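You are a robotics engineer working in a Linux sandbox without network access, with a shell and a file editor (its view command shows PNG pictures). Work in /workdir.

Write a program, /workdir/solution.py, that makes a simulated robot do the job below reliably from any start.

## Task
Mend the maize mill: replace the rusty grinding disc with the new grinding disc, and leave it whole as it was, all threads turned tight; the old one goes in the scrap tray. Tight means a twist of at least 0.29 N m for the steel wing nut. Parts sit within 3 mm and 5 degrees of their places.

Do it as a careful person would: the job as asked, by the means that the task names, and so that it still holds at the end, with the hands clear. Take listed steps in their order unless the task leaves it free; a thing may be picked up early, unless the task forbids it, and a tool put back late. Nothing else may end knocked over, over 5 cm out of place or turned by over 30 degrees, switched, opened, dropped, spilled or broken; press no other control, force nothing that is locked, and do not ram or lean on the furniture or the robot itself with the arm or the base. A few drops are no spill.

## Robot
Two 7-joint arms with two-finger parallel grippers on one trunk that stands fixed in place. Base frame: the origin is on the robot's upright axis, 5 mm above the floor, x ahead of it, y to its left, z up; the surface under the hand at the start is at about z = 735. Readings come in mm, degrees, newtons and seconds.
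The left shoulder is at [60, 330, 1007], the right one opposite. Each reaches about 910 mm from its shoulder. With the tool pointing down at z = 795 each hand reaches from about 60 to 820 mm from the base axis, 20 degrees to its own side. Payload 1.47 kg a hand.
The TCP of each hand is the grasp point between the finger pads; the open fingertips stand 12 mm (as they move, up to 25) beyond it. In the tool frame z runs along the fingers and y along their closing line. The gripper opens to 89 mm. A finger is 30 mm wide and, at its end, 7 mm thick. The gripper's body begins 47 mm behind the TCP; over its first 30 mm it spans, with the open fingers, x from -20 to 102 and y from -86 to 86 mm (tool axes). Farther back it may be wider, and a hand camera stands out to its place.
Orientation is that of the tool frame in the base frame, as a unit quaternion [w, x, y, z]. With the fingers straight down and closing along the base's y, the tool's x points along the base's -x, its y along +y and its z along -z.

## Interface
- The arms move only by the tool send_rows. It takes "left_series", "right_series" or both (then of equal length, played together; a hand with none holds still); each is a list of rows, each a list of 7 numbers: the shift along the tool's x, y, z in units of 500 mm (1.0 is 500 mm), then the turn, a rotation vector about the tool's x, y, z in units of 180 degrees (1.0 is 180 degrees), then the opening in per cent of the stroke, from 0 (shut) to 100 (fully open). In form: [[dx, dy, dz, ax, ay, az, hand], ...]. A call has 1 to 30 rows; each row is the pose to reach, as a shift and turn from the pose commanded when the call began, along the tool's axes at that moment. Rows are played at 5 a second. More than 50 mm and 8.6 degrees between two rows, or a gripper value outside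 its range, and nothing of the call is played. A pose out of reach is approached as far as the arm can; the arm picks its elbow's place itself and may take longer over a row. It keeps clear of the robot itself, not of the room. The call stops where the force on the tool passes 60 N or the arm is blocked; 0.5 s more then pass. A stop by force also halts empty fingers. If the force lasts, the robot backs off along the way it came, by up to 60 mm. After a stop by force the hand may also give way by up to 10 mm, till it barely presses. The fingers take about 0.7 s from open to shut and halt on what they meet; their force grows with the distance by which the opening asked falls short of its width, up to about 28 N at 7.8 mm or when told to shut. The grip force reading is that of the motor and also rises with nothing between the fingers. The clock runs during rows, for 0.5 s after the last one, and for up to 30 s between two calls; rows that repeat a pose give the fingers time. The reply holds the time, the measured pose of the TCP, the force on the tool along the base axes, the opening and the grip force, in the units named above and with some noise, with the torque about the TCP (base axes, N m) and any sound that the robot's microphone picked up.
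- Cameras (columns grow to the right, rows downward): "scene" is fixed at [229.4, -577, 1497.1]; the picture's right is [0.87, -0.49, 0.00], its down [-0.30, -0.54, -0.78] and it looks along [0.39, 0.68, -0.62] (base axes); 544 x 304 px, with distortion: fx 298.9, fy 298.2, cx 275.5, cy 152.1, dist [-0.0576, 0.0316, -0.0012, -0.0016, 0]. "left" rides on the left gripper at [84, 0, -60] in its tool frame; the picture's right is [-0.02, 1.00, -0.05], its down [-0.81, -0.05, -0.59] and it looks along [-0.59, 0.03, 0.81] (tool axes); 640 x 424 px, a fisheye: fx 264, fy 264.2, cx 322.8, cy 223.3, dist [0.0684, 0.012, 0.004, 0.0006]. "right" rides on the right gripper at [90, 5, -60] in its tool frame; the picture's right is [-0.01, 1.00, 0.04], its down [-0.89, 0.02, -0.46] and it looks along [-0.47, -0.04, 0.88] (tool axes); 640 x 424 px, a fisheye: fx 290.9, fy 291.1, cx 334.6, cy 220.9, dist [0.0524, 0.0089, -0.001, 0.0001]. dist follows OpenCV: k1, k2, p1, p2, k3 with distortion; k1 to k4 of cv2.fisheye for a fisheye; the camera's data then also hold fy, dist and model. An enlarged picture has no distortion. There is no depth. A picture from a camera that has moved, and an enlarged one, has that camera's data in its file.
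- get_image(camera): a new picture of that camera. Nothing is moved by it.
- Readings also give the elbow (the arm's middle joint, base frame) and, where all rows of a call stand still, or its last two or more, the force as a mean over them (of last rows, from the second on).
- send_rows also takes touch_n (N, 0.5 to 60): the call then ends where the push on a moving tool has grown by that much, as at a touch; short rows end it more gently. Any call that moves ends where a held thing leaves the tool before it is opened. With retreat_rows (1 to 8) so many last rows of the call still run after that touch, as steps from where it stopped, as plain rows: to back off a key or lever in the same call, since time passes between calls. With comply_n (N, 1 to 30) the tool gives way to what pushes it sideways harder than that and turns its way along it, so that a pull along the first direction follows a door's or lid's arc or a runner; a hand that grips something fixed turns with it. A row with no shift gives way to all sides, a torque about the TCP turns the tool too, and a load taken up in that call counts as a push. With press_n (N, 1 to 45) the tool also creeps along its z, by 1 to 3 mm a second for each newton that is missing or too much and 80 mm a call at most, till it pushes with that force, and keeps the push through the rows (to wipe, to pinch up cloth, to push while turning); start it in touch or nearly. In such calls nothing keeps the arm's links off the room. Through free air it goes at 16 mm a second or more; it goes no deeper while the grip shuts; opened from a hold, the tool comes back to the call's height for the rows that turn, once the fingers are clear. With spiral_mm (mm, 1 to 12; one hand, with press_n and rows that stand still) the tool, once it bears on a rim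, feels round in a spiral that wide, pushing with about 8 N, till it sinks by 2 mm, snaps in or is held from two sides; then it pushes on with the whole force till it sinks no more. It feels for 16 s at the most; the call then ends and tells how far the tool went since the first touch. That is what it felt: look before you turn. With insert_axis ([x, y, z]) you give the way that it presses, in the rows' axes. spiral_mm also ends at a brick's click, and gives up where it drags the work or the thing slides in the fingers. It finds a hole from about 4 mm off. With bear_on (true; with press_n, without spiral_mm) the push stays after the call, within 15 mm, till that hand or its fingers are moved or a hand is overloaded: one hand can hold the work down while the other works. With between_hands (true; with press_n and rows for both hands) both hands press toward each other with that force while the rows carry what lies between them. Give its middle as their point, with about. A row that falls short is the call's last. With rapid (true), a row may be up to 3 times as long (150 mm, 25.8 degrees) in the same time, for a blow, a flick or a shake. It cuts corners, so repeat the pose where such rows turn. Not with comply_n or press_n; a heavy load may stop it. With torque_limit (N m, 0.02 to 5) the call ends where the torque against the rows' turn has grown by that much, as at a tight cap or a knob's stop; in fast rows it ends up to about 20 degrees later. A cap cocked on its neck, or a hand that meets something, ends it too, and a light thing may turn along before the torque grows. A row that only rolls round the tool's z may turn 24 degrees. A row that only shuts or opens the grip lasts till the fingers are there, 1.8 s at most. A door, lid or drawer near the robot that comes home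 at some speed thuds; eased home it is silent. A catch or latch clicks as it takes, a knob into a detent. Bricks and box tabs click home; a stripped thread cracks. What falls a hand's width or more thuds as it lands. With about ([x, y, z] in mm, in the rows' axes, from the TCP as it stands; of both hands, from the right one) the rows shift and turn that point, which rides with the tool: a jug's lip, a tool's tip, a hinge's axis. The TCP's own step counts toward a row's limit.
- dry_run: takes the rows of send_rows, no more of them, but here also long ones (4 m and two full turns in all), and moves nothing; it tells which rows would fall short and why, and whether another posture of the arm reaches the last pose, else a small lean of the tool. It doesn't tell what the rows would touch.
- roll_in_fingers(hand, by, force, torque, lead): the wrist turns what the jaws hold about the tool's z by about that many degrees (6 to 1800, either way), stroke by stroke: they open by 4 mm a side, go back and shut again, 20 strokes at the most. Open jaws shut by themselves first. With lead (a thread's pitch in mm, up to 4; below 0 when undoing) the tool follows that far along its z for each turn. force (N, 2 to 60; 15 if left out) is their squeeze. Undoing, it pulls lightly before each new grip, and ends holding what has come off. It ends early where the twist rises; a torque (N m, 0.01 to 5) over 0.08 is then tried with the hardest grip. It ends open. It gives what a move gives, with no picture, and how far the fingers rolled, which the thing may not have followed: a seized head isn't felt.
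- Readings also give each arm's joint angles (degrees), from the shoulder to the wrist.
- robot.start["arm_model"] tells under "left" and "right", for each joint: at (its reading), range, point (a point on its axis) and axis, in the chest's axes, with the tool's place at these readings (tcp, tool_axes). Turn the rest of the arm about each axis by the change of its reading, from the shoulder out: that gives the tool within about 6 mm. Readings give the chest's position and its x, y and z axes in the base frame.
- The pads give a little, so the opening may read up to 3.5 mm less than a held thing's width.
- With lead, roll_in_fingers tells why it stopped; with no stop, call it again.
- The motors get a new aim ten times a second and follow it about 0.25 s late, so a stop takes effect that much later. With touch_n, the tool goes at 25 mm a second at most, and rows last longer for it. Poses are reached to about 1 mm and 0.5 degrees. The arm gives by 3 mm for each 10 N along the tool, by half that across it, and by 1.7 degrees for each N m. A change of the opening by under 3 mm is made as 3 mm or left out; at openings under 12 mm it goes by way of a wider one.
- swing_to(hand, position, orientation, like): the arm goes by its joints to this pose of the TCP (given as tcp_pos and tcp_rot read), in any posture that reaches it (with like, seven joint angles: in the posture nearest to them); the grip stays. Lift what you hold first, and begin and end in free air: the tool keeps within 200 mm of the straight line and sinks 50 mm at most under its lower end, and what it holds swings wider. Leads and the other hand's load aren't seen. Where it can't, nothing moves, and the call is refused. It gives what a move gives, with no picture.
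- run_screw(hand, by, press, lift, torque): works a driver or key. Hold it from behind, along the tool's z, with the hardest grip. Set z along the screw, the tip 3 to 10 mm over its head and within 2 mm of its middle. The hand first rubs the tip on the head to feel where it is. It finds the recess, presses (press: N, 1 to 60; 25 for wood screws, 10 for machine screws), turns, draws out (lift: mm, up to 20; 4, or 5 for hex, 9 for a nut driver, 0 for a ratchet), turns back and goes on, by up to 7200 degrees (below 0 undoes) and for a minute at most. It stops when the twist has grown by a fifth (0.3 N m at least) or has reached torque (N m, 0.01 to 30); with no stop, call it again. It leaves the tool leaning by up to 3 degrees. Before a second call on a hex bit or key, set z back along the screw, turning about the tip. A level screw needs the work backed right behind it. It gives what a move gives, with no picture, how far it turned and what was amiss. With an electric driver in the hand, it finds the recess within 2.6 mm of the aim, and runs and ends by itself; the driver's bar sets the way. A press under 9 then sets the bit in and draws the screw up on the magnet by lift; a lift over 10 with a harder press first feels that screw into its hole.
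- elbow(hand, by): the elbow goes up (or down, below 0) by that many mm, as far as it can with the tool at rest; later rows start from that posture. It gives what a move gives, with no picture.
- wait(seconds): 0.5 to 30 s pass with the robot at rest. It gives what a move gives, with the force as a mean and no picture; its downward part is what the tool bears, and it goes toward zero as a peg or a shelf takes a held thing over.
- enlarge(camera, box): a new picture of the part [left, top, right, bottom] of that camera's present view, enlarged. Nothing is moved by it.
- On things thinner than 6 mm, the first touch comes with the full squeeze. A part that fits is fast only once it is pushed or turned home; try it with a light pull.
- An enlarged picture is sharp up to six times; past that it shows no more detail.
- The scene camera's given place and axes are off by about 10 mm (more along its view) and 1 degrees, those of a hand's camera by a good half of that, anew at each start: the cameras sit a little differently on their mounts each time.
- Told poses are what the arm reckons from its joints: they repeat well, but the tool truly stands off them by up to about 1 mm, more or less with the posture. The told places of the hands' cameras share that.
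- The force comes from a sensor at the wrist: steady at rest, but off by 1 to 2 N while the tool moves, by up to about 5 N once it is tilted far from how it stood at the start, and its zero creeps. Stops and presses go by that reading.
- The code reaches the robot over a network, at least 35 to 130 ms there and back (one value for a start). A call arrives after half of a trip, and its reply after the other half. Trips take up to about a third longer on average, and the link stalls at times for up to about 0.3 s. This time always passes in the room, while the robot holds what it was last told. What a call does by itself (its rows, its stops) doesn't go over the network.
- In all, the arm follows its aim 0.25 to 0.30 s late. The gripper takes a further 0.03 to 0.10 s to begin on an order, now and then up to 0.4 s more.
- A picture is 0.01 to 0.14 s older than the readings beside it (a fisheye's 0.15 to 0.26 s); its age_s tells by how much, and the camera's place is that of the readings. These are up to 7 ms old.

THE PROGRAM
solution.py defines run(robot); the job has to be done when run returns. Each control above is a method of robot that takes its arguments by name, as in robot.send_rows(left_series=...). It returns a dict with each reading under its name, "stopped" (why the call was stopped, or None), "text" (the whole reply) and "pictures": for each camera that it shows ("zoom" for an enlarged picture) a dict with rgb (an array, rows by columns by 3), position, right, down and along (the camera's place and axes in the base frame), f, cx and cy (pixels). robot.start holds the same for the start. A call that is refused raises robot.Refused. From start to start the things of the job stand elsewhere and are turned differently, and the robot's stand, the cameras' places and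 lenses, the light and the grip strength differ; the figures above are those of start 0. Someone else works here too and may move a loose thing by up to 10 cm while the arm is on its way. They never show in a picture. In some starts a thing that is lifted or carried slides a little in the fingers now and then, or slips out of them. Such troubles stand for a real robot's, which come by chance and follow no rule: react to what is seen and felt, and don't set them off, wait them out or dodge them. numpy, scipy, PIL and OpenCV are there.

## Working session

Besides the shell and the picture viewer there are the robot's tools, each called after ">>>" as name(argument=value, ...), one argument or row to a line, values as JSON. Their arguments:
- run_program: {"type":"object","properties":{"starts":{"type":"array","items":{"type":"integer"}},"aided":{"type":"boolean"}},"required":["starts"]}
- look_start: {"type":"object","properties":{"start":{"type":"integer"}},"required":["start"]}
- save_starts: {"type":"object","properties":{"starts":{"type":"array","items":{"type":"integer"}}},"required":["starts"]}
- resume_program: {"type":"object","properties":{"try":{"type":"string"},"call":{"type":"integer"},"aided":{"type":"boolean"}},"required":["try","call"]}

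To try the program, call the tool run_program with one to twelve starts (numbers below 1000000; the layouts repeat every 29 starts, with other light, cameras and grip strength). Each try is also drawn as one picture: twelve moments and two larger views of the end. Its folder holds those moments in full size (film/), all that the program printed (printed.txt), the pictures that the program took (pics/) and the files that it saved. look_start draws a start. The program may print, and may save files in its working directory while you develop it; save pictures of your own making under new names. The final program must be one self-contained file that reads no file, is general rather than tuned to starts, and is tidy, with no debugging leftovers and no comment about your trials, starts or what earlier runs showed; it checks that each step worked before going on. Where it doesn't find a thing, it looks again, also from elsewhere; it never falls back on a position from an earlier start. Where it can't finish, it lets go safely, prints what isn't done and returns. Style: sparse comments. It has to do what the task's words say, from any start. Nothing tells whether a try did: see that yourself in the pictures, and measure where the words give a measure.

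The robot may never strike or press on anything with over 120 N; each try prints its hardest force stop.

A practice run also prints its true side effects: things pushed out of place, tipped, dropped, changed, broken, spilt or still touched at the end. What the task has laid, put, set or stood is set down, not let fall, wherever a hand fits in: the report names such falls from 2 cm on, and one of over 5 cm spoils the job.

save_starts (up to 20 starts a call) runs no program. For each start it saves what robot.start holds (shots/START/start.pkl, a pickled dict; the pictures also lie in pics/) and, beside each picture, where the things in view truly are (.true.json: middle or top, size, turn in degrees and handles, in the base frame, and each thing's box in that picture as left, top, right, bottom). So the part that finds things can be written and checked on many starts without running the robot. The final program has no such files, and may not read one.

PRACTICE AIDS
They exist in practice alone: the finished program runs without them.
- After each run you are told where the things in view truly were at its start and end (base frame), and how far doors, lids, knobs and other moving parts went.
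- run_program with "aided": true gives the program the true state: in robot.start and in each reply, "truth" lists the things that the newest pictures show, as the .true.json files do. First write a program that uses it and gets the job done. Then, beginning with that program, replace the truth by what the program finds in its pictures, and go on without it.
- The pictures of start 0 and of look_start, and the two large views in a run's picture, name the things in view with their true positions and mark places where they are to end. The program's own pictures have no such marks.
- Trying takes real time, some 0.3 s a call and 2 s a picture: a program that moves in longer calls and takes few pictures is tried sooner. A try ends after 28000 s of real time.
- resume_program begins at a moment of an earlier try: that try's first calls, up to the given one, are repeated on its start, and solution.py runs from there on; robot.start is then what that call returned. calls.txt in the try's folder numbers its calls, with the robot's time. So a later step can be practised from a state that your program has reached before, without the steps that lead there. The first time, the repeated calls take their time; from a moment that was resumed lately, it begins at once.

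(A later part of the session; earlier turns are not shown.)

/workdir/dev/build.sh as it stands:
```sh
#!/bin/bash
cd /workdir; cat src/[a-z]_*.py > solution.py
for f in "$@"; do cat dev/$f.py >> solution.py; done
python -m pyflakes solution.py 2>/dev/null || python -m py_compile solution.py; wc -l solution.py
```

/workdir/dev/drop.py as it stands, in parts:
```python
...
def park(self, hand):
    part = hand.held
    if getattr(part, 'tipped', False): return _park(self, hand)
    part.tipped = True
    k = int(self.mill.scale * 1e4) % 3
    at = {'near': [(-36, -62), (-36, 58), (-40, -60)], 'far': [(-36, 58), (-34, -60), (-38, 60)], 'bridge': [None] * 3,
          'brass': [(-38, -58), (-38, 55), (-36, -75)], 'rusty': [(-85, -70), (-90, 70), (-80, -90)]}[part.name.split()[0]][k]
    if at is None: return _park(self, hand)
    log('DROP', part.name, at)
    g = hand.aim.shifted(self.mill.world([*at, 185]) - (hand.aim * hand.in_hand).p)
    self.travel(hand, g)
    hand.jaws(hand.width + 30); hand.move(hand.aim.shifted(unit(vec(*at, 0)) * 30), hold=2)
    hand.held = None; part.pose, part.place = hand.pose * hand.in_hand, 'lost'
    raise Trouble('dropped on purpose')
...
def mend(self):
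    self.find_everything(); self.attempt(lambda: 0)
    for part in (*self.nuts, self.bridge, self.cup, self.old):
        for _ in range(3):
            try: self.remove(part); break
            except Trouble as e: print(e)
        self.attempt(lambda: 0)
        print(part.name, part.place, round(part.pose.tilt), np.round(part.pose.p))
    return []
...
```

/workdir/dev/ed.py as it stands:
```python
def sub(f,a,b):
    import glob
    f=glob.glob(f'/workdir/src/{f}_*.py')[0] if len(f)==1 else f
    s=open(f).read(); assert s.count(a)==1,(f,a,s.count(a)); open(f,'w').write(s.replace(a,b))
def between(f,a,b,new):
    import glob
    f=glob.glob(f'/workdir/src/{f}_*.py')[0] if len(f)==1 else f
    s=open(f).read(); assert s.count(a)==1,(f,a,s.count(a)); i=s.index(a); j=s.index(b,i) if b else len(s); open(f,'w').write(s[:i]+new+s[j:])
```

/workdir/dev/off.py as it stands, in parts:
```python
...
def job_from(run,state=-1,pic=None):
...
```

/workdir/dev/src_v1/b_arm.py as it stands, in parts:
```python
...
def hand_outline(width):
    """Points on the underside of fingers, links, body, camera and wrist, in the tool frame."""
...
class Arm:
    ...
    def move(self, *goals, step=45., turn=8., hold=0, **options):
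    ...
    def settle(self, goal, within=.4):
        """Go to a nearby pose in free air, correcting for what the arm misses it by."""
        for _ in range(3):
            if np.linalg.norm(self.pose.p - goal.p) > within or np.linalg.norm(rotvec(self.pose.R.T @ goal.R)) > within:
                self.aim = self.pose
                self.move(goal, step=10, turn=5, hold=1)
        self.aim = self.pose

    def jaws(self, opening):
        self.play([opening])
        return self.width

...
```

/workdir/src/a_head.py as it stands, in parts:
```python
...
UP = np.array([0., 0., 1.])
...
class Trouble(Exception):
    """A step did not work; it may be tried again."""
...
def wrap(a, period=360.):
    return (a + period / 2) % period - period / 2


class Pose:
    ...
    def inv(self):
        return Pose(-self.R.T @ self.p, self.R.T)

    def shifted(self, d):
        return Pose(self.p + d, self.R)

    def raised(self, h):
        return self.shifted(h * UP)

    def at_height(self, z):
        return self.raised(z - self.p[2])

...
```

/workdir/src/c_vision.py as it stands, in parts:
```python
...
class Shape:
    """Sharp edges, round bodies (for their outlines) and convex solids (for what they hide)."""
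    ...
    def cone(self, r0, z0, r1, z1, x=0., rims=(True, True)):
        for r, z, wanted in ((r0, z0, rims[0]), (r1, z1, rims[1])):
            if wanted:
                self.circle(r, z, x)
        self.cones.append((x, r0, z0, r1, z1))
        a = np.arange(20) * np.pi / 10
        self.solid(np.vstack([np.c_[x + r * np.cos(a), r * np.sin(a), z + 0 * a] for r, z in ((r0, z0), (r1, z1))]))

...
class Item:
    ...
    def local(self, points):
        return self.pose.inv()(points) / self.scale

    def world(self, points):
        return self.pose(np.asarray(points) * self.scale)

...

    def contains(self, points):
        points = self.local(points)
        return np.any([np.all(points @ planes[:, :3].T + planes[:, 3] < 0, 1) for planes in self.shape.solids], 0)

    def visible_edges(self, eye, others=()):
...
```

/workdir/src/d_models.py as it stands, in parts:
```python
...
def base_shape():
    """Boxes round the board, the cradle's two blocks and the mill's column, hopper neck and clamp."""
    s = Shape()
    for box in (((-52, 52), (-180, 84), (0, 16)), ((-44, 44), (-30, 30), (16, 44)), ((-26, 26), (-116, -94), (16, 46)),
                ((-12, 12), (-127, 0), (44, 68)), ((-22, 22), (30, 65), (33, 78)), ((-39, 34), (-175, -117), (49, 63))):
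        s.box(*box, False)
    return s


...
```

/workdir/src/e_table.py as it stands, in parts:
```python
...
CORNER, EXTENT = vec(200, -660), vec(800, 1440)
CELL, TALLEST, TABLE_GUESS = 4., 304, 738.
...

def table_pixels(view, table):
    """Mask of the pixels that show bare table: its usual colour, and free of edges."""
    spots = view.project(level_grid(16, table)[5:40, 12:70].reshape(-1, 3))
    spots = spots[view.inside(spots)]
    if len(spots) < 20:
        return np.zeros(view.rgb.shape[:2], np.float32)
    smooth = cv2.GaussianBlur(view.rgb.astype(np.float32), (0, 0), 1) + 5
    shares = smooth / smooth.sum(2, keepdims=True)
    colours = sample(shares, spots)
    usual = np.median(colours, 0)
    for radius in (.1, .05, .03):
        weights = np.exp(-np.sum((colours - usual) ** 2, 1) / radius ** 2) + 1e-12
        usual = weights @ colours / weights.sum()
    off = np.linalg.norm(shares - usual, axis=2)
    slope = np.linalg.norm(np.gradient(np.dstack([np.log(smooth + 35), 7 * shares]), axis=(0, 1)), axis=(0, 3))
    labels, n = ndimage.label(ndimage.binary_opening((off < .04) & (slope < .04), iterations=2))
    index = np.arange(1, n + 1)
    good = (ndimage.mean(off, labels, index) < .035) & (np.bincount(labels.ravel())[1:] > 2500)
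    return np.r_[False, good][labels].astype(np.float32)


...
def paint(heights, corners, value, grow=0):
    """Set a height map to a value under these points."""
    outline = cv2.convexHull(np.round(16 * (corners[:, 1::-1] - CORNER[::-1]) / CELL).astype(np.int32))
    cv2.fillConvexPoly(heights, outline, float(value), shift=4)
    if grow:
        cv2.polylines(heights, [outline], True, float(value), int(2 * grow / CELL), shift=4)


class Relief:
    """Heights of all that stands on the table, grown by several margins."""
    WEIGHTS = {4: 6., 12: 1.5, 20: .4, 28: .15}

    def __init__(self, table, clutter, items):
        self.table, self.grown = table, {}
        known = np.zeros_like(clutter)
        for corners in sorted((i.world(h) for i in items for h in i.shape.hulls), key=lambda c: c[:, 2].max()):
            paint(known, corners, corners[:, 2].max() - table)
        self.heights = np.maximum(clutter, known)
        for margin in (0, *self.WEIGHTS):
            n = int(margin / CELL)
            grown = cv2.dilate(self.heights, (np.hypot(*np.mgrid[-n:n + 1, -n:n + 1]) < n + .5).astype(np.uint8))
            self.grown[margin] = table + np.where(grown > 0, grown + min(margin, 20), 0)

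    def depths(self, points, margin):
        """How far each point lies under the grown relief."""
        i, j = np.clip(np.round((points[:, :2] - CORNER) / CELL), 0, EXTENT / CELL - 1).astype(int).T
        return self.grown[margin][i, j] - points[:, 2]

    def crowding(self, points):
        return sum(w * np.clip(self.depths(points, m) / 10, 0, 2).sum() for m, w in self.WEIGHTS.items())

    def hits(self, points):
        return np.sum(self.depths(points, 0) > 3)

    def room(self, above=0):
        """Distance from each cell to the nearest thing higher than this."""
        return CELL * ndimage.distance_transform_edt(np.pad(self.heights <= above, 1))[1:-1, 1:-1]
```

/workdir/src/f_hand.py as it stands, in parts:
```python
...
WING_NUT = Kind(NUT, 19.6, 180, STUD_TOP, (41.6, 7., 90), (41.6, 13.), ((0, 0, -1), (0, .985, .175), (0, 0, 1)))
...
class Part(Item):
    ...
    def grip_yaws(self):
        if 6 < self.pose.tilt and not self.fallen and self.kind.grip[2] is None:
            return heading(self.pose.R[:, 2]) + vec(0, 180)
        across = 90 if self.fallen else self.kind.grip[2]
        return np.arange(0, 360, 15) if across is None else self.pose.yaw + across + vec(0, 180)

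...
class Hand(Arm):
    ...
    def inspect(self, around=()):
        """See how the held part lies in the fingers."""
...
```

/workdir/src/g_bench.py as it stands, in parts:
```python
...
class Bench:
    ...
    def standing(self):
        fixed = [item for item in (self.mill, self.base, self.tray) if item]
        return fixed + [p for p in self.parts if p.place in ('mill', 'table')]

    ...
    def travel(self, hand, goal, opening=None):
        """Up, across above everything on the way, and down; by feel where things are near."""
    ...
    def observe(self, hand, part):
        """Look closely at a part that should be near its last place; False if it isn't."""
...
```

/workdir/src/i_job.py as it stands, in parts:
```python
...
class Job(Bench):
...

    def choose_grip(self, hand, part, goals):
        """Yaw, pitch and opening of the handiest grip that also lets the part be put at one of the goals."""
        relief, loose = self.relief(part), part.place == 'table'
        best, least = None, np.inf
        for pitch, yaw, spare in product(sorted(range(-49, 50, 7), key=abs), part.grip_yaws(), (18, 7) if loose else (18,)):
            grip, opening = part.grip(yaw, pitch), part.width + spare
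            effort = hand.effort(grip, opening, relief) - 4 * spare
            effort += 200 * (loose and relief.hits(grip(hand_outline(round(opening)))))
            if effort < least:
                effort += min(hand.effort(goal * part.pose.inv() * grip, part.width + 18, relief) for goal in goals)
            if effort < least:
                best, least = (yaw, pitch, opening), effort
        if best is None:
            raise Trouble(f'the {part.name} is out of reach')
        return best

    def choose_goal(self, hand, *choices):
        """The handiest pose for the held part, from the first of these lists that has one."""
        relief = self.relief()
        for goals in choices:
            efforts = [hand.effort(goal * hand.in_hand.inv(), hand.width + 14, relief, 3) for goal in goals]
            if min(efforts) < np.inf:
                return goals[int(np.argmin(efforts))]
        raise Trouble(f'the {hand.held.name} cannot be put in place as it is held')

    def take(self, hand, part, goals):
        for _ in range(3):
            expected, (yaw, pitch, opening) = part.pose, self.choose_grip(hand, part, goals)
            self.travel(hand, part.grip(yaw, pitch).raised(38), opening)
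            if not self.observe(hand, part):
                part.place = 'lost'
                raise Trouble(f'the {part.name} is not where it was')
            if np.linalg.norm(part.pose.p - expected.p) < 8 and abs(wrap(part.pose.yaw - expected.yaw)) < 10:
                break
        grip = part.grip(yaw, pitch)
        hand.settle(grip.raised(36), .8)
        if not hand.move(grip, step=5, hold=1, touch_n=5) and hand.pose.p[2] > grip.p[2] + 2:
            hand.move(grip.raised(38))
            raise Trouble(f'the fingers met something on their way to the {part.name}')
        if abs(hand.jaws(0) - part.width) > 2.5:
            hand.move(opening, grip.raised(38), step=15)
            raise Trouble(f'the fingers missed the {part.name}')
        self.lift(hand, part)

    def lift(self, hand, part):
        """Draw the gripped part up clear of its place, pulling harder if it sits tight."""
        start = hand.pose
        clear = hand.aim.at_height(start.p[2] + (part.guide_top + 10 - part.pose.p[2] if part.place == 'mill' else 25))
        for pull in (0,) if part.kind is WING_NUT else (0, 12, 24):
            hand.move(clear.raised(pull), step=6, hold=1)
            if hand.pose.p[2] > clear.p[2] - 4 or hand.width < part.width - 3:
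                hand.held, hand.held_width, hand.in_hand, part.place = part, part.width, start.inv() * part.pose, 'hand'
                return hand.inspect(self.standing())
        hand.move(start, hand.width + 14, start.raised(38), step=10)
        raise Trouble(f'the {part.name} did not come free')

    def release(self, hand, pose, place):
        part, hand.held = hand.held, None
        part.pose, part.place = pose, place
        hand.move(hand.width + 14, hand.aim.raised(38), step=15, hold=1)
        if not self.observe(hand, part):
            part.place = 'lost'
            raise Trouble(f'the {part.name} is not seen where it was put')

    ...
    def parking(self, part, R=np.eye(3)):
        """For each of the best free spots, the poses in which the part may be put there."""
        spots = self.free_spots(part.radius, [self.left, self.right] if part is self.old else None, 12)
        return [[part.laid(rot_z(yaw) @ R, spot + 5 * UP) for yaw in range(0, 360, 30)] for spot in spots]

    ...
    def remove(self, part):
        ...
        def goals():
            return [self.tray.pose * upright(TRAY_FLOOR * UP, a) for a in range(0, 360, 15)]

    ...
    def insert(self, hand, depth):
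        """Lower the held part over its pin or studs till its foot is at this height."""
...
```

View /workdir/dev/s.jpg

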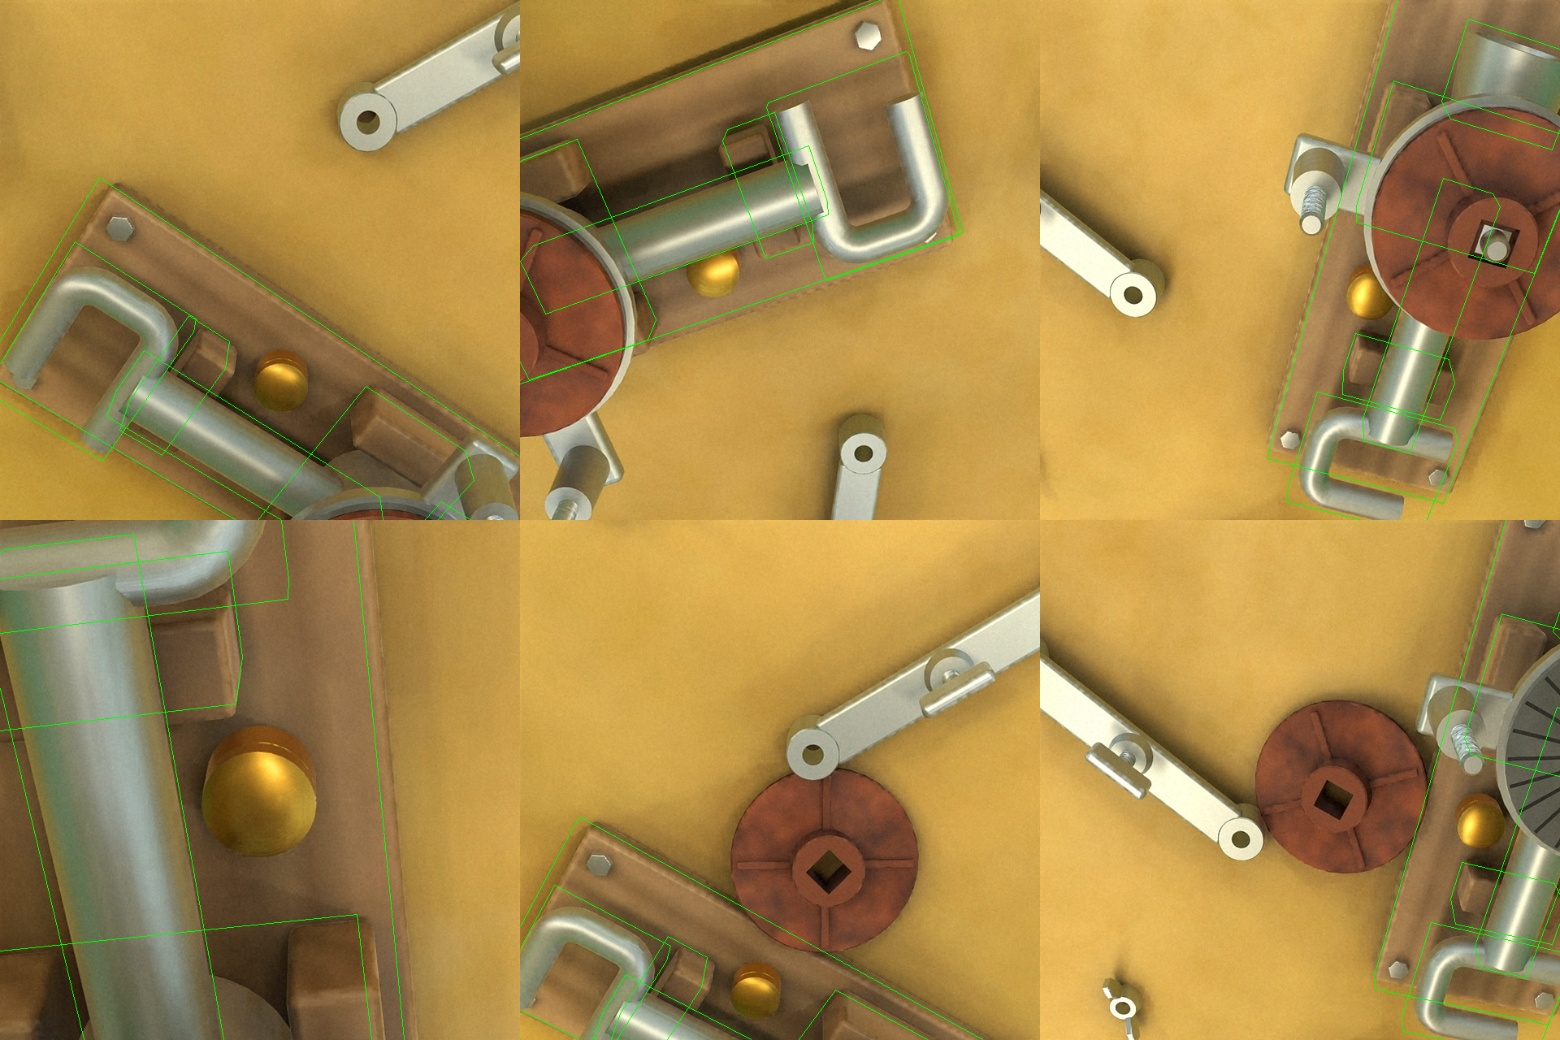

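```bash
cd /workdir && python - <<'EOF'
import sys; sys.path.insert(0,'dev')
from ed import *
sub('c',"""    def contains(self, points):
        points = self.local(points)
        return np.any([np.all(points @ planes[:, :3].T + planes[:, 3] < 0, 1) for planes in self.shape.solids], 0)
""","""    def contains(self, points, margin=0):
        points = self.local(points)
        return np.any([np.all(points @ planes[:, :3].T + planes[:, 3] < margin, 1) for planes in self.shape.solids], 0)
""")
sub('d','''"""Boxes round the board, the cradle's two blocks and the mill's column, hopper neck and clamp."""
    s = Shape()
''','''"""The mill's barrel, and boxes round the board, the cradle's two blocks, the column, hopper neck and clamp."""
    s = Shape()
    s.cone(30, 44, 30, 100)
''')
between('e',"class Relief:","    def crowding",'''class Relief:
    """Heights of all that stands on the table, grown by several margins."""
    WEIGHTS = {4: 6., 12: 1.5, 20: .4, 28: .15}

    def __init__(self, table, clutter, items):
        self.table, self.clutter, self.items, self.grown = table, clutter, items, {}
        known = np.zeros_like(clutter)
        for corners in sorted((i.world(h) for i in items for h in i.shape.hulls), key=lambda c: c[:, 2].max()):
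            paint(known, corners, corners[:, 2].max() - table)
        self.heights = np.maximum(clutter, known)
        for margin in self.WEIGHTS:
            n = int(margin / CELL)
            grown = cv2.dilate(self.heights, (np.hypot(*np.mgrid[-n:n + 1, -n:n + 1]) < n + .5).astype(np.uint8))
            self.grown[margin] = table + np.where(grown > 0, grown + min(margin, 20), 0)

    def depths(self, points, margin):
        """How far each point lies under the grown relief."""
        return self.grown[margin][cells_of(points)] - points[..., 2]

''')
sub('e',"""def table_pixels(view""","""def cells_of(points):
    cells = np.clip(np.round((points[..., :2] - CORNER) / CELL), 0, EXTENT / CELL - 1).astype(int)
    return cells[..., 0], cells[..., 1]


def table_pixels(view""")
between('e',"    def hits(","    def room",'''    def hits(self, points, shift):
        """How many of the points meet something if they make this shift and then go straight up."""
        paths = points + np.linspace(0, 1, 12)[:, None, None] * shift
        low = self.depths(paths, 4) > 7
        covered, near = low[-1].copy(), paths[low]
        in_clutter = self.table + self.clutter[cells_of(near)] > near[:, 2] + 3
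        low[low] = np.any([in_clutter] + [item.contains(near, 2) for item in self.items], 0)
        return np.sum(low.any(0) | covered)

''')
between('i',"    def choose_grip","    def choose_goal",'''    def choose_grip(self, hand, part, goals):
        """Yaw, pitch, opening and way out of the handiest grip that also lets the part be put at one of the goals."""
        relief, loose = self.relief(part), part.place == 'table'
        best, least = None, np.inf
        for pitch, yaw, spare in product(sorted(range(-49, 50, 7), key=abs), part.grip_yaws(), (18, 7) if loose else (18,)):
            grip, opening, away = part.grip(yaw, pitch), part.width + spare, 38 * UP
            effort = hand.effort(grip, opening, relief) - 4 * spare
            if effort < least and loose:
                outline, ways = grip(hand_outline(round(opening))), (away, -90 * grip.R[:, 2])
                hits = [relief.hits(outline, way) for way in ways]
                effort, away = effort + 500 * min(hits), ways[int(np.argmin(hits))]
            if effort < least:
                effort += min(hand.effort(goal * part.pose.inv() * grip, part.width + 18, relief) for goal in goals)
            if effort < least:
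                best, least = (yaw, pitch, opening, away), effort
        if best is None:
            raise Trouble(f'the {part.name} is out of reach')
        return best

''')
between('i',"    def take(","    def release",'''    def take(self, hand, part, goals):
        for _ in range(3):
            expected, (yaw, pitch, opening, away) = part.pose, self.choose_grip(hand, part, goals)
            self.travel(hand, part.grip(yaw, pitch).shifted(away), opening)
            if not self.observe(hand, part):
                part.place = 'lost'
                raise Trouble(f'the {part.name} is not where it was')
            if np.linalg.norm(part.pose.p - expected.p) < 8 and abs(wrap(part.pose.yaw - expected.yaw)) < 10:
                break
        grip = part.grip(yaw, pitch)
        hand.settle(grip.shifted(away), .8)
        if not hand.move(grip, step=5, hold=1, touch_n=5) and hand.pose.p[2] > grip.p[2] + 2:
            hand.move(grip.shifted(away))
            raise Trouble(f'the fingers met something on their way to the {part.name}')
        if abs(hand.jaws(0) - part.width) > 2.5:
            hand.move(opening, grip.shifted(away), step=15)
            raise Trouble(f'the fingers missed the {part.name}')
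        self.lift(hand, part, away)

    def lift(self, hand, part, away=None):
        """Draw the gripped part clear of its place, pulling harder if it sits tight."""
        start = hand.pose
        if part.place == 'mill':
            away = (part.guide_top + 10 - part.pose.p[2]) * UP
        clear = hand.aim.at_height(start.p[2]).shifted(away)
        for pull in (0,) if part.kind is WING_NUT else (0, 12, 24):
            hand.move(clear.raised(pull), step=6, hold=1)
            if hand.pose.p[2] > clear.p[2] - 4 or hand.width < part.width - 3:
                hand.held, hand.held_width, hand.in_hand, part.place = part, part.width, start.inv() * part.pose, 'hand'
                return hand.inspect(self.standing())
        hand.move(start, hand.width + 14, start.raised(38), step=10)
        raise Trouble(f'the {part.name} did not come free')

''')
EOF
cat > dev/t12.py <<'EOF'
from off import *
import time
np.set_printoptions(suppress=True,precision=0,linewidth=250)
for run in ('018_start20','018_start23','018_start26'):
    j=job_from(run,0)
    print(run, j.mill.pose.p, j.mill.pose.yaw)
    for p in (*j.nuts,j.bridge): p.place='lost'
    for at in [(-40,-55,16),(-50,-49,16),(-27,-68,16),(-40,60,16),(-100,0,0),(-70,-40,0),(-70,0,0),(-70,40,0),(40,-70,16),(0,100,0),(75,45,0),(-36,-80,16),(-200,0,0)]:
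        part=j.cup; part.place='table'; part.pose=Pose(j.mill.world(at))
        out=[]
        for h in (j.left,j.right):
            rel=j.relief(part); t=time.time()
            try: yaw,pitch,op,away=j.choose_grip(h,part,j.parking(j.old)[0])
            except Trouble: out.append('-'); continue
            g=part.grip(yaw,pitch); P=g(hand_outline(round(op)))
            out.append('%3d %3d %d %s hits %d %.1fs'%(yaw,pitch,op,away,rel.hits(P,away),time.time()-t))
        print(at,' | '.join(out))
EOF
cd dev && python t12.py
```

```text
018_start20 [664. 130. 736.] 5.050541440833543
(-40, -55, 16) 225  49 31 [-48. -48.  59.] hits 4 1.2s |  60 -28 31 [-21. -37.  79.] hits 7 0.8s
(-50, -49, 16)  60 -21 31 [-16. -28.  84.] hits 0 0.8s |  60 -21 31 [-16. -28.  84.] hits 0 0.6s
(-27, -68, 16) 210  42 31 [-52. -30.  67.] hits 9 1.1s |  15 -28 31 [-41. -11.  79.] hits 12 0.7s
(-40, 60, 16) 315 -14 42 [-15.  15.  87.] hits 5 1.1s | 165  49 31 [-66.  18.  59.] hits 1 0.4s
(-100, 0, 0)  30 -28 42 [-37. -21.  79.] hits 0 0.8s |   0 -28 42 [ 0.  0. 38.] hits 0 0.7s
(-70, -40, 0)  30 -28 31 [-37. -21.  79.] hits 0 1.0s | 165  49 31 [-66.  18.  59.] hits 1 0.9s
(-70, 0, 0)  30 -35 31 [-45. -26.  74.] hits 12 1.5s |   0 -35 42 [-52.  -0.  74.] hits 10 0.8s
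(-70, 40, 0) 300 -28 31 [-21.  37.  79.] hits 5 1.3s | 345 -35 42 [-50.  13.  74.] hits 0 0.5s
(40, -70, 16) 135   0 31 [-0. -0. 90.] hits 15 0.7s | 270  35 31 [ -0. -52.  74.] hits 12 0.4s
(0, 100, 0) 255 -28 31 [ 0.  0. 38.] hits 2 0.9s | 180  49 31 [-68.   0.  59.] hits 7 0.2s
(75, 45, 0) 255 -28 31 [ 0.  0. 38.] hits 2 0.7s | 225  42 31 [ 0.  0. 38.] hits 123 0.2s
(-36, -80, 16)  15 -21 31 [-31.  -8.  84.] hits 9 0.9s |  15 -21 31 [-31.  -8.  84.] hits 9 0.7s
(-200, 0, 0) 150   0 42 [ 0.  0. 38.] hits 0 0.3s | 225   0 42 [ 0.  0. 38.] hits 0 0.3s
018_start23 [602. 121. 747.] -4.43581504959447
(-40, -55, 16)  45 -35 29 [-37. -37.  74.] hits 4 1.0s |  60 -21 29 [-16. -28.  84.] hits 8 0.9s
(-50, -49, 16)  60 -35 29 [-26. -45.  74.] hits 0 0.8s |  60 -21 29 [-16. -28.  84.] hits 1 0.7s
(-27, -68, 16)  30 -35 29 [-45. -26.  74.] hits 12 1.1s |  15 -28 29 [-41. -11.  79.] hits 14 0.9s
(-40, 60, 16) 315 -21 40 [-23.  23.  84.] hits 5 1.1s | 150  42 29 [-52.  30.  67.] hits 2 0.6s
(-100, 0, 0)  30 -28 40 [-37. -21.  79.] hits 0 0.7s |   0 -28 40 [ 0.  0. 38.] hits 0 0.7s
(-70, -40, 0)  30 -28 29 [-37. -21.  79.] hits 1 0.8s |  15 -28 29 [-41. -11.  79.] hits 0 0.8s
(-70, 0, 0)  30 -35 29 [-45. -26.  74.] hits 6 1.3s |   0 -35 40 [-52.  -0.  74.] hits 2 0.9s
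(-70, 40, 0) 315 -21 40 [-23.  23.  84.] hits 4 1.1s | 345 -35 40 [-50.  13.  74.] hits 0 0.7s
(40, -70, 16) 135 -14 29 [ 15. -15.  87.] hits 6 0.9s | 135 -14 29 [ 15. -15.  87.] hits 6 0.7s
(0, 100, 0) 270 -14 40 [ 0.  0. 38.] hits 0 0.5s | 165  49 29 [-66.  18.  59.] hits 7 0.3s
(75, 45, 0) 225 -21 40 [ 0.  0. 38.] hits 3 0.8s | 240  21 29 [ 0.  0. 38.] hits 61 0.3s
(-36, -80, 16)  15 -14 29 [ 0.  0. 38.] hits 10 0.9s |  15 -14 29 [ 0.  0. 38.] hits 10 0.8s
(-200, 0, 0) 135   0 40 [ 0.  0. 38.] hits 0 0.3s | 225   0 40 [ 0.  0. 38.] hits 0 0.3s
018_start26 [617. 129. 738.] -3.1998037698250332
(-40, -55, 16)  45 -35 29 [-37. -37.  74.] hits 4 1.1s | 225  28 29 [-30. -30.  79.] hits 7 0.9s
(-50, -49, 16)  60 -28 29 [-21. -37.  79.] hits 0 0.7s |  60 -28 29 [-21. -37.  79.] hits 0 0.6s
(-27, -68, 16)  30 -35 29 [-45. -26.  74.] hits 11 1.1s | 210  28 29 [-37. -21.  79.] hits 13 0.8s
(-40, 60, 16) 315 -21 40 [-23.  23.  84.] hits 4 1.0s | 165  49 29 [-66.  18.  59.] hits 3 0.5s
(-100, 0, 0)  30 -28 40 [-37. -21.  79.] hits 0 0.7s |   0 -28 40 [ 0.  0. 38.] hits 0 0.7s
(-70, -40, 0)  30 -28 29 [-37. -21.  79.] hits 1 0.9s |  15 -28 29 [-41. -11.  79.] hits 0 0.8s
(-70, 0, 0)  45 -35 29 [-37. -37.  74.] hits 15 1.3s |   0 -35 40 [-52.  -0.  74.] hits 5 0.9s
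(-70, 40, 0)  90  49 29 [ 0. 68. 59.] hits 4 1.2s | 345 -35 29 [-50.  13.  74.] hits 0 0.6s
(40, -70, 16) 120 -14 29 [ 0.  0. 38.] hits 7 0.8s | 120 -14 29 [ 0.  0. 38.] hits 7 0.6s
(0, 100, 0) 300 -35 29 [-26.  45.  74.] hits 4 1.0s | 180  49 29 [-68.   0.  59.] hits 13 0.3s
(75, 45, 0) 180  -7 29 [11. -0. 89.] hits 21 1.0s | 255  35 29 [ 0.  0. 38.] hits 77 0.3s
(-36, -80, 16)  15 -14 29 [-21.  -6.  87.] hits 10 0.9s |  15 -14 29 [-21.  -6.  87.] hits 10 0.7s
(-200, 0, 0) 135   0 40 [ 0.  0. 38.] hits 0 0.3s | 225   0 40 [ 0.  0. 38.] hits 0 0.3s
```

```bash
cd /workdir && python - <<'EOF'
import sys; sys.path.insert(0,'dev')
from ed import *
between('dev/drop.py',"    at = {","    if at is None","""    at = {'near': [(-50, -55), (-62, 48), (-66, -45)], 'far': [(-58, 52), (-48, -56), (-70, 45)], 'bridge': [None] * 3,
          'brass': [(-50, -49), (-68, -36), (-47, -52)], 'rusty': [(-85, -70), (-90, 70), (-80, -90)]}[part.name.split()[0]][k]
""")
sub('dev/drop.py',"            try: self.remove(part); break","""            try:
                self.remove(part)
                if np.hypot(*self.mill.local(part.pose.p)[:2]) < 130: self.take(self.left, part, self.parking(part)[0]); self.park(self.left)
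                break""")
EOF
dev/build.sh log drop
```

```text
1870 solution.py
```

>>> run_program(
  starts=[20,23,26,9,14,3],
  aided=true,
)

```text
start 20: the program ran to its end; ended at 952 s after 530 calls; force stops 0; side effects: none; picture: runs/020_start20/film.png
truly, at the start (base frame, mm): new grinding disc middle [483.0, 413.0, 747.0], turned -45.0 degrees; brass thrust cup middle [663.0, 130.0, 883.0], turned -85.0 degrees; mill bridge middle [663.0, 130.0, 910.0], turned -85.0 degrees; steel wing nut middle [593.0, 124.0, 915.0], turned 7.0 degrees; steel wing nut middle [733.0, 136.0, 916.0], turned 44.0 degrees; rusty grinding disc middle [663.0, 130.0, 863.0], turned -85.0 degrees; scrap top [709.0, -222.0, 739.0], turned -91.0 degrees; press pillar middle [616.0, 266.0, 781.0], turned 146.0 degrees
truly, at the end (base frame, mm): new grinding disc middle [483.0, 413.0, 747.0], turned -45.0 degrees; brass thrust cup middle [549.0, 591.0, 745.0], turned 80.0 degrees; mill bridge middle [453.0, 216.0, 765.0], turned -120.0 degrees; steel wing nut middle [581.0, 124.0, 743.0], turned -92.0 degrees; steel wing nut middle [581.0, 532.0, 746.0], turned 34.0 degrees; rusty grinding disc middle [485.0, -5.0, 747.0], turned 0.0 degrees; scrap top [709.0, -222.0, 739.0], turned -91.0 degrees; press pillar middle [616.0, 266.0, 781.0], turned 146.0 degrees
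dropped on purpose
the fingers missed the near wing nut
the fingers met something on their way to the near wing nut
near wing nut table 103 [571.  89. 746.]
dropped on purpose
far wing nut table 0 [581. 531. 736.]
bridge table 0 [453. 216. 736.]
dropped on purpose
the fingers missed the brass cup
brass cup table 0 [549. 592. 735.]
dropped on purpose
rusty disc table 0 [485.  -5. 735.]
The mill is mended.

start 23: the program ran to its end; ended at 834 s after 453 calls; force stops 3, the hardest at 70 N; side effects: none; picture: runs/020_start23/film.png
truly, at the start (base frame, mm): new grinding disc middle [420.0, 267.0, 758.0], turned 133.0 degrees; brass thrust cup middle [603.0, 121.0, 881.0], turned -95.0 degrees; mill bridge middle [603.0, 121.0, 905.0], turned -95.0 degrees; steel wing nut middle [539.0, 126.0, 911.0], turned 82.0 degrees; steel wing nut middle [666.0, 116.0, 909.0], turned -95.0 degrees; rusty grinding disc middle [603.0, 121.0, 863.0], turned -95.0 degrees; scrap top [544.0, -193.0, 751.0], turned -49.0 degrees
truly, at the end (base frame, mm): new grinding disc middle [420.0, 267.0, 758.0], turned 133.0 degrees; brass thrust cup middle [561.0, 70.0, 771.0], turned -84.0 degrees; mill bridge middle [405.0, 70.0, 774.0], turned -123.0 degrees; steel wing nut middle [529.0, 149.0, 754.0], turned 94.0 degrees; steel wing nut middle [412.0, -76.0, 757.0], turned -65.0 degrees; rusty grinding disc middle [408.0, 160.0, 758.0], turned 60.0 degrees; scrap top [544.0, -193.0, 751.0], turned -49.0 degrees; blue plastic beaker middle [601.0, 445.0, 795.0], turned 42.0 degrees
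dropped on purpose
the fingers met something on their way to the near wing nut
the fingers met something on their way to the near wing nut
near wing nut table 103 [536. 150. 757.]
dropped on purpose
far wing nut table 0 [412. -76. 747.]
bridge table 0 [408.  71. 748.]
dropped on purpose
the left hand could not get to its place
the left hand could not get to its place
brass cup table 88 [549. 110. 773.]
dropped on purpose
rusty disc table 0 [408. 160. 747.]
The mill is mended.

start 26: the program ran to its end; ended at 1247 s after 625 calls; force stops 0; side effects: cm pad on the floor; picture: runs/020_start26/film.png
truly, at the start (base frame, mm): new grinding disc middle [495.0, 218.0, 749.0], turned 162.0 degrees; brass thrust cup middle [618.0, 130.0, 876.0], turned -93.0 degrees; mill bridge middle [618.0, 130.0, 901.0], turned -93.0 degrees; steel wing nut middle [553.0, 134.0, 905.0], turned -93.0 degrees; steel wing nut middle [683.0, 126.0, 905.0], turned 39.0 degrees; rusty grinding disc middle [618.0, 130.0, 857.0], turned -93.0 degrees; scrap top [636.0, -190.0, 743.0], turned -96.0 degrees
truly, at the end (base frame, mm): new grinding disc middle [492.0, 221.0, 749.0], turned 164.0 degrees; mill bridge middle [433.0, 19.0, 767.0], turned -120.0 degrees; steel wing nut middle [417.0, 170.0, 749.0], turned 112.0 degrees; steel wing nut middle [457.0, 175.0, 746.0], turned 124.0 degrees; rusty grinding disc middle [477.0, -121.0, 749.0], turned 61.0 degrees; scrap top [636.0, -190.0, 743.0], turned -96.0 degrees; toilet roll middle [484.0, 424.0, 786.0], turned -20.0 degrees
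dropped on purpose
near wing nut table 0 [417. 170. 739.]
dropped on purpose
the far wing nut was not found
the far wing nut was not found
far wing nut lost 1 [549.  56. 916.]
bridge table 0 [432.  19. 738.]
dropped on purpose
the brass cup was not found
the brass cup was not found
brass cup lost 1 [524.  84. 916.]
dropped on purpose
rusty disc table 0 [ 476. -121.  738.]
The mill is mended.

start 9: the program ran to its end; ended at 812 s after 436 calls; force stops 0; side effects: none; picture: runs/020_start9/film.png
truly, at the start (base frame, mm): new grinding disc middle [425.0, 153.0, 750.0], turned -107.0 degrees; brass thrust cup middle [603.0, 123.0, 884.0], turned -94.0 degrees; mill bridge middle [603.0, 123.0, 910.0], turned -94.0 degrees; steel wing nut middle [534.0, 128.0, 914.0], turned -94.0 degrees; steel wing nut middle [672.0, 118.0, 914.0], turned -94.0 degrees; rusty grinding disc middle [603.0, 123.0, 864.0], turned -94.0 degrees; scrap top [606.0, -180.0, 743.0], turned -47.0 degrees
truly, at the end (base frame, mm): new grinding disc middle [425.0, 153.0, 750.0], turned -107.0 degrees; brass thrust cup middle [475.0, 123.0, 751.0], turned 25.0 degrees; mill bridge middle [629.0, 340.0, 768.0], turned -90.0 degrees; steel wing nut middle [401.0, -78.0, 749.0], turned -44.0 degrees; steel wing nut middle [545.0, 66.0, 765.0], turned -138.0 degrees; rusty grinding disc middle [408.0, 19.0, 750.0], turned -120.0 degrees; scrap top [606.0, -180.0, 743.0], turned -47.0 degrees
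dropped on purpose
the near wing nut is out of reach
near wing nut table 0 [400. -78. 739.]
dropped on purpose
the fingers met something on their way to the far wing nut
the fingers met something on their way to the far wing nut
far wing nut table 0 [550.  68. 756.]
bridge table 0 [629. 340. 738.]
dropped on purpose
the fingers met something on their way to the brass cup
the fingers met something on their way to the brass cup
brass cup table 92 [479. 115. 750.]
dropped on purpose
rusty disc table 0 [409.  19. 738.]
The mill is mended.

start 14: the program ran to its end; ended at 738 s after 382 calls; force stops 0; side effects: cm rusty was dropped, not set down; picture: runs/020_start14/film.png
truly, at the start (base frame, mm): new grinding disc middle [479.0, 101.0, 741.0], turned -168.0 degrees; brass thrust cup middle [627.0, 108.0, 866.0], turned -96.0 degrees; mill bridge middle [627.0, 108.0, 890.0], turned -96.0 degrees; steel wing nut middle [563.0, 114.0, 895.0], turned 138.0 degrees; steel wing nut middle [691.0, 101.0, 896.0], turned -160.0 degrees; rusty grinding disc middle [627.0, 108.0, 847.0], turned -96.0 degrees; scrap top [618.0, -183.0, 735.0], turned -119.0 degrees; scrap tray middle [618.0, -183.0, 746.0], turned -119.0 degrees
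truly, at the end (base frame, mm): new grinding disc middle [479.0, 101.0, 741.0], turned -168.0 degrees; brass thrust cup middle [631.0, 51.0, 758.0], turned 131.0 degrees; mill bridge middle [513.0, 291.0, 758.0], turned -90.0 degrees; steel wing nut middle [559.0, 62.0, 741.0], turned 67.0 degrees; steel wing nut middle [565.0, 155.0, 741.0], turned 99.0 degrees; rusty grinding disc middle [489.0, 24.0, 745.0], turned -166.0 degrees; scrap top [618.0, -183.0, 735.0], turned -119.0 degrees
dropped on purpose
the fingers met something on their way to the near wing nut
the fingers met something on their way to the near wing nut
near wing nut table 0 [561.  66. 732.]
dropped on purpose
the fingers met something on their way to the far wing nut
the fingers met something on their way to the far wing nut
far wing nut table 0 [564. 156. 732.]
bridge table 0 [513. 292. 730.]
dropped on purpose
the fingers met something on their way to the brass cup
the fingers met something on their way to the brass cup
brass cup table 92 [590.  54. 757.]
dropped on purpose
rusty disc table 4 [489.  25. 733.]
The mill is mended.

start 3: the program ran to its end; ended at 1121 s after 567 calls; force stops 0; side effects: none; picture: runs/020_start3/film.png
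truly, at the start (base frame, mm): new grinding disc middle [737.0, 180.0, 754.0], turned 107.0 degrees; brass thrust cup middle [636.0, 11.0, 878.0], turned -96.0 degrees; mill bridge middle [636.0, 11.0, 902.0], turned -96.0 degrees; steel wing nut middle [573.0, 18.0, 906.0], turned -96.0 degrees; steel wing nut middle [700.0, 5.0, 906.0], turned -96.0 degrees; rusty grinding disc middle [636.0, 11.0, 859.0], turned -96.0 degrees; scrap top [604.0, -235.0, 748.0], turned -100.0 degrees; box of flan powder middle [589.0, 265.0, 794.0], turned 11.0 degrees
truly, at the end (base frame, mm): new grinding disc middle [737.0, 180.0, 754.0], turned 107.0 degrees; brass thrust cup middle [429.0, -65.0, 753.0], turned -34.0 degrees; mill bridge middle [452.0, 128.0, 771.0], turned -120.0 degrees; steel wing nut middle [421.0, -137.0, 753.0], turned 144.0 degrees; rusty grinding disc middle [412.0, 36.0, 754.0], turned -120.0 degrees; scrap top [604.0, -235.0, 748.0], turned -100.0 degrees; box of flan powder middle [589.0, 265.0, 794.0], turned 11.0 degrees
dropped on purpose
near wing nut table 0 [ 420. -138.  745.]
the far wing nut did not come off
dropped on purpose
the far wing nut is not seen where it was put
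far wing nut lost 100 [638. 471. 753.]
bridge table 0 [452. 127. 744.]
dropped on purpose
brass cup table 0 [429. -65. 744.]
the rusty disc slipped out of the fingers
dropped on purpose
rusty disc table 0 [412.  35. 744.]
The mill is mended.
```

```bash
cd /workdir && grep -n 'passed\|60 N\|blocked' runs/020_start23/log.txt | sed 's/  */ /g; s/, /,/g' | cut -c1-300 | head; echo; dev/F 020_start23 480 760 40; echo; grep -n 'did not come off' runs/020_start3/log.txt | head -1
```

```text
735: 712.4 381 . send l 4 [525.3,111.6,901.1] w 40.5 f [-2.7,1.2,1.3] m [-0.06,0.0,0.04] q [43,2,-17,132,-16,26,-144] / stopped in row 3 (left hand): the force on the tool passed its limit at 60 N (the readings are from after the stop); the commanded pose is now the measured one
738: 715.6 384 . send l 3 [526.5,111.0,901.4] w 40.7 f [-2.0,0.7,2.5] m [0.04,0.07,0.05] q [43,3,-16,132,-16,27,-144] / stopped in row 2 (left hand): the force on the tool passed its limit at 60 N (the readings are from after the stop); the commanded pose is now the measured one
741: 718.8 387 . send l 3 [526.2,111.7,901.5] w 40.7 f [-2.1,1.1,2.9] m [0.08,0.0,0.06] q [43,2,-16,132,-16,26,-144] / stopped in row 2 (left hand): the force on the tool passed its limit at 70 N (the readings are from after the stop); the commanded pose is now the measured one

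 483.3 267 NEWPLACE mill bridge [603. 121. 905.] -> [603. 121. 949.] tilt 1
 483.3 268 = held bridge score 0.79 in_hand [ 1.14 -0.2 63.98] axis [-0.47 0.24] yaw -0.2 [603.1 121.2 922.8] y-4.2 t0.4 TRUE d [0.1 0.2 0.8] y-94.0 t1
 487.7 271 = held bridge score 0.75 in_hand [ 0.89 -0.06 64.3 ] axis [-0.29 0.1 ] yaw -0.2 [406.7 72. 793. ] y-29.7 t0.5 TRUE d [-0.3 0. 1. ] y-120.0 t0
 494.6 276 = seen True bridge score 0.77 [408.1 71.2 747.7] y-30.2 t0.0 TRUE d [0.1 0.2 0.7] y-120.0 t0
 494.6 276 = grip (np.int64(150),0,(40.36537658554823),array([ 0.,0.,38.]))
 499.4 279 = seen True brass cup score 0.83 [602.7 121.1 873.1] y-4.4 t0.0 TRUE d [-0.3 0.1 0.1] y-95.0 t0
 505.5 283 NEWPLACE brass thrust cup [603. 121. 881.] -> [603. 121. 899.] tilt 0
 505.5 284 = held brass cup score 0.81 in_hand [-1.04 0.02 30.55] axis [0.35 0.25] yaw -25.2 [601.9 121.5 890.1] y-4.4 t0.7 TRUE d [-1.1 0.5 -0.9] y-95.0 t0
 510.6 288 TROUBLE dropped on purpose
 510.6 288 > travel left [530.7 58.3 937.4] 88.7
 514.5 291 = seen False brass cup score 0.23
 532.4 303 > travel left [538.8 80.2 937.4] 88.7
 544.7 309 = seen False brass cup score 0.22
 544.7 309 > travel left [534. 29.5 937.4] 88.7
 550.1 312 = seen False brass cup score 0.26
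 550.1 312 > travel left [540. 104. 937.4] 88.7
 554.5 315 = seen False brass cup score 0.24
 554.5 315 > travel left [532. -20. 937.4] 88.7
 558.4 318 = seen False brass cup score 0.08
 558.4 318 > travel left [543.3 172. 937.4] 88.7
 564.1 321 = seen False brass cup score 0.31
 564.1 321 > travel left [660. 64. 937.4] 88.7
 570.4 324 = seen False brass cup score 0.26
 570.4 324 > travel left [ 607.5 122.6 1062.4] 88.7
 605.2 330 = seen False brass cup score 0.43
 605.2 330 > travel left [ 595. 130.9 1062.4] 88.7
 609.0 333 = seen False brass cup score 0.36
 609.0 333 > travel left [ 548.9 119.4 1034.4] 88.7
 616.1 339 = seen False brass cup score 0.45
 616.1 339 > travel left [ 535.4 136.7 1034.4] 88.7
 624.6 345 = seen False brass cup score 0.00
 646.6 358 > travel left [656.4 24.2 937.4] 88.7
 655.2 361 = seen False brass cup score 0.26
 655.2 361 > travel left [548. 188. 937.4] 88.7
 659.4 364 = seen False brass cup score 0.18
 659.4 364 > travel left [404. 100. 937.4] 88.7
 663.2 367 = seen False brass cup score 0.27
 663.2 367 > travel left [ 601.9 119.9 1069.4] 88.7
 697.0 373 = seen False brass cup score 0.37
 697.0 373 > travel left [554.8 103.9 952.4] 88.7

468: 723.5 350   TROUBLE the far wing nut did not come off
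```

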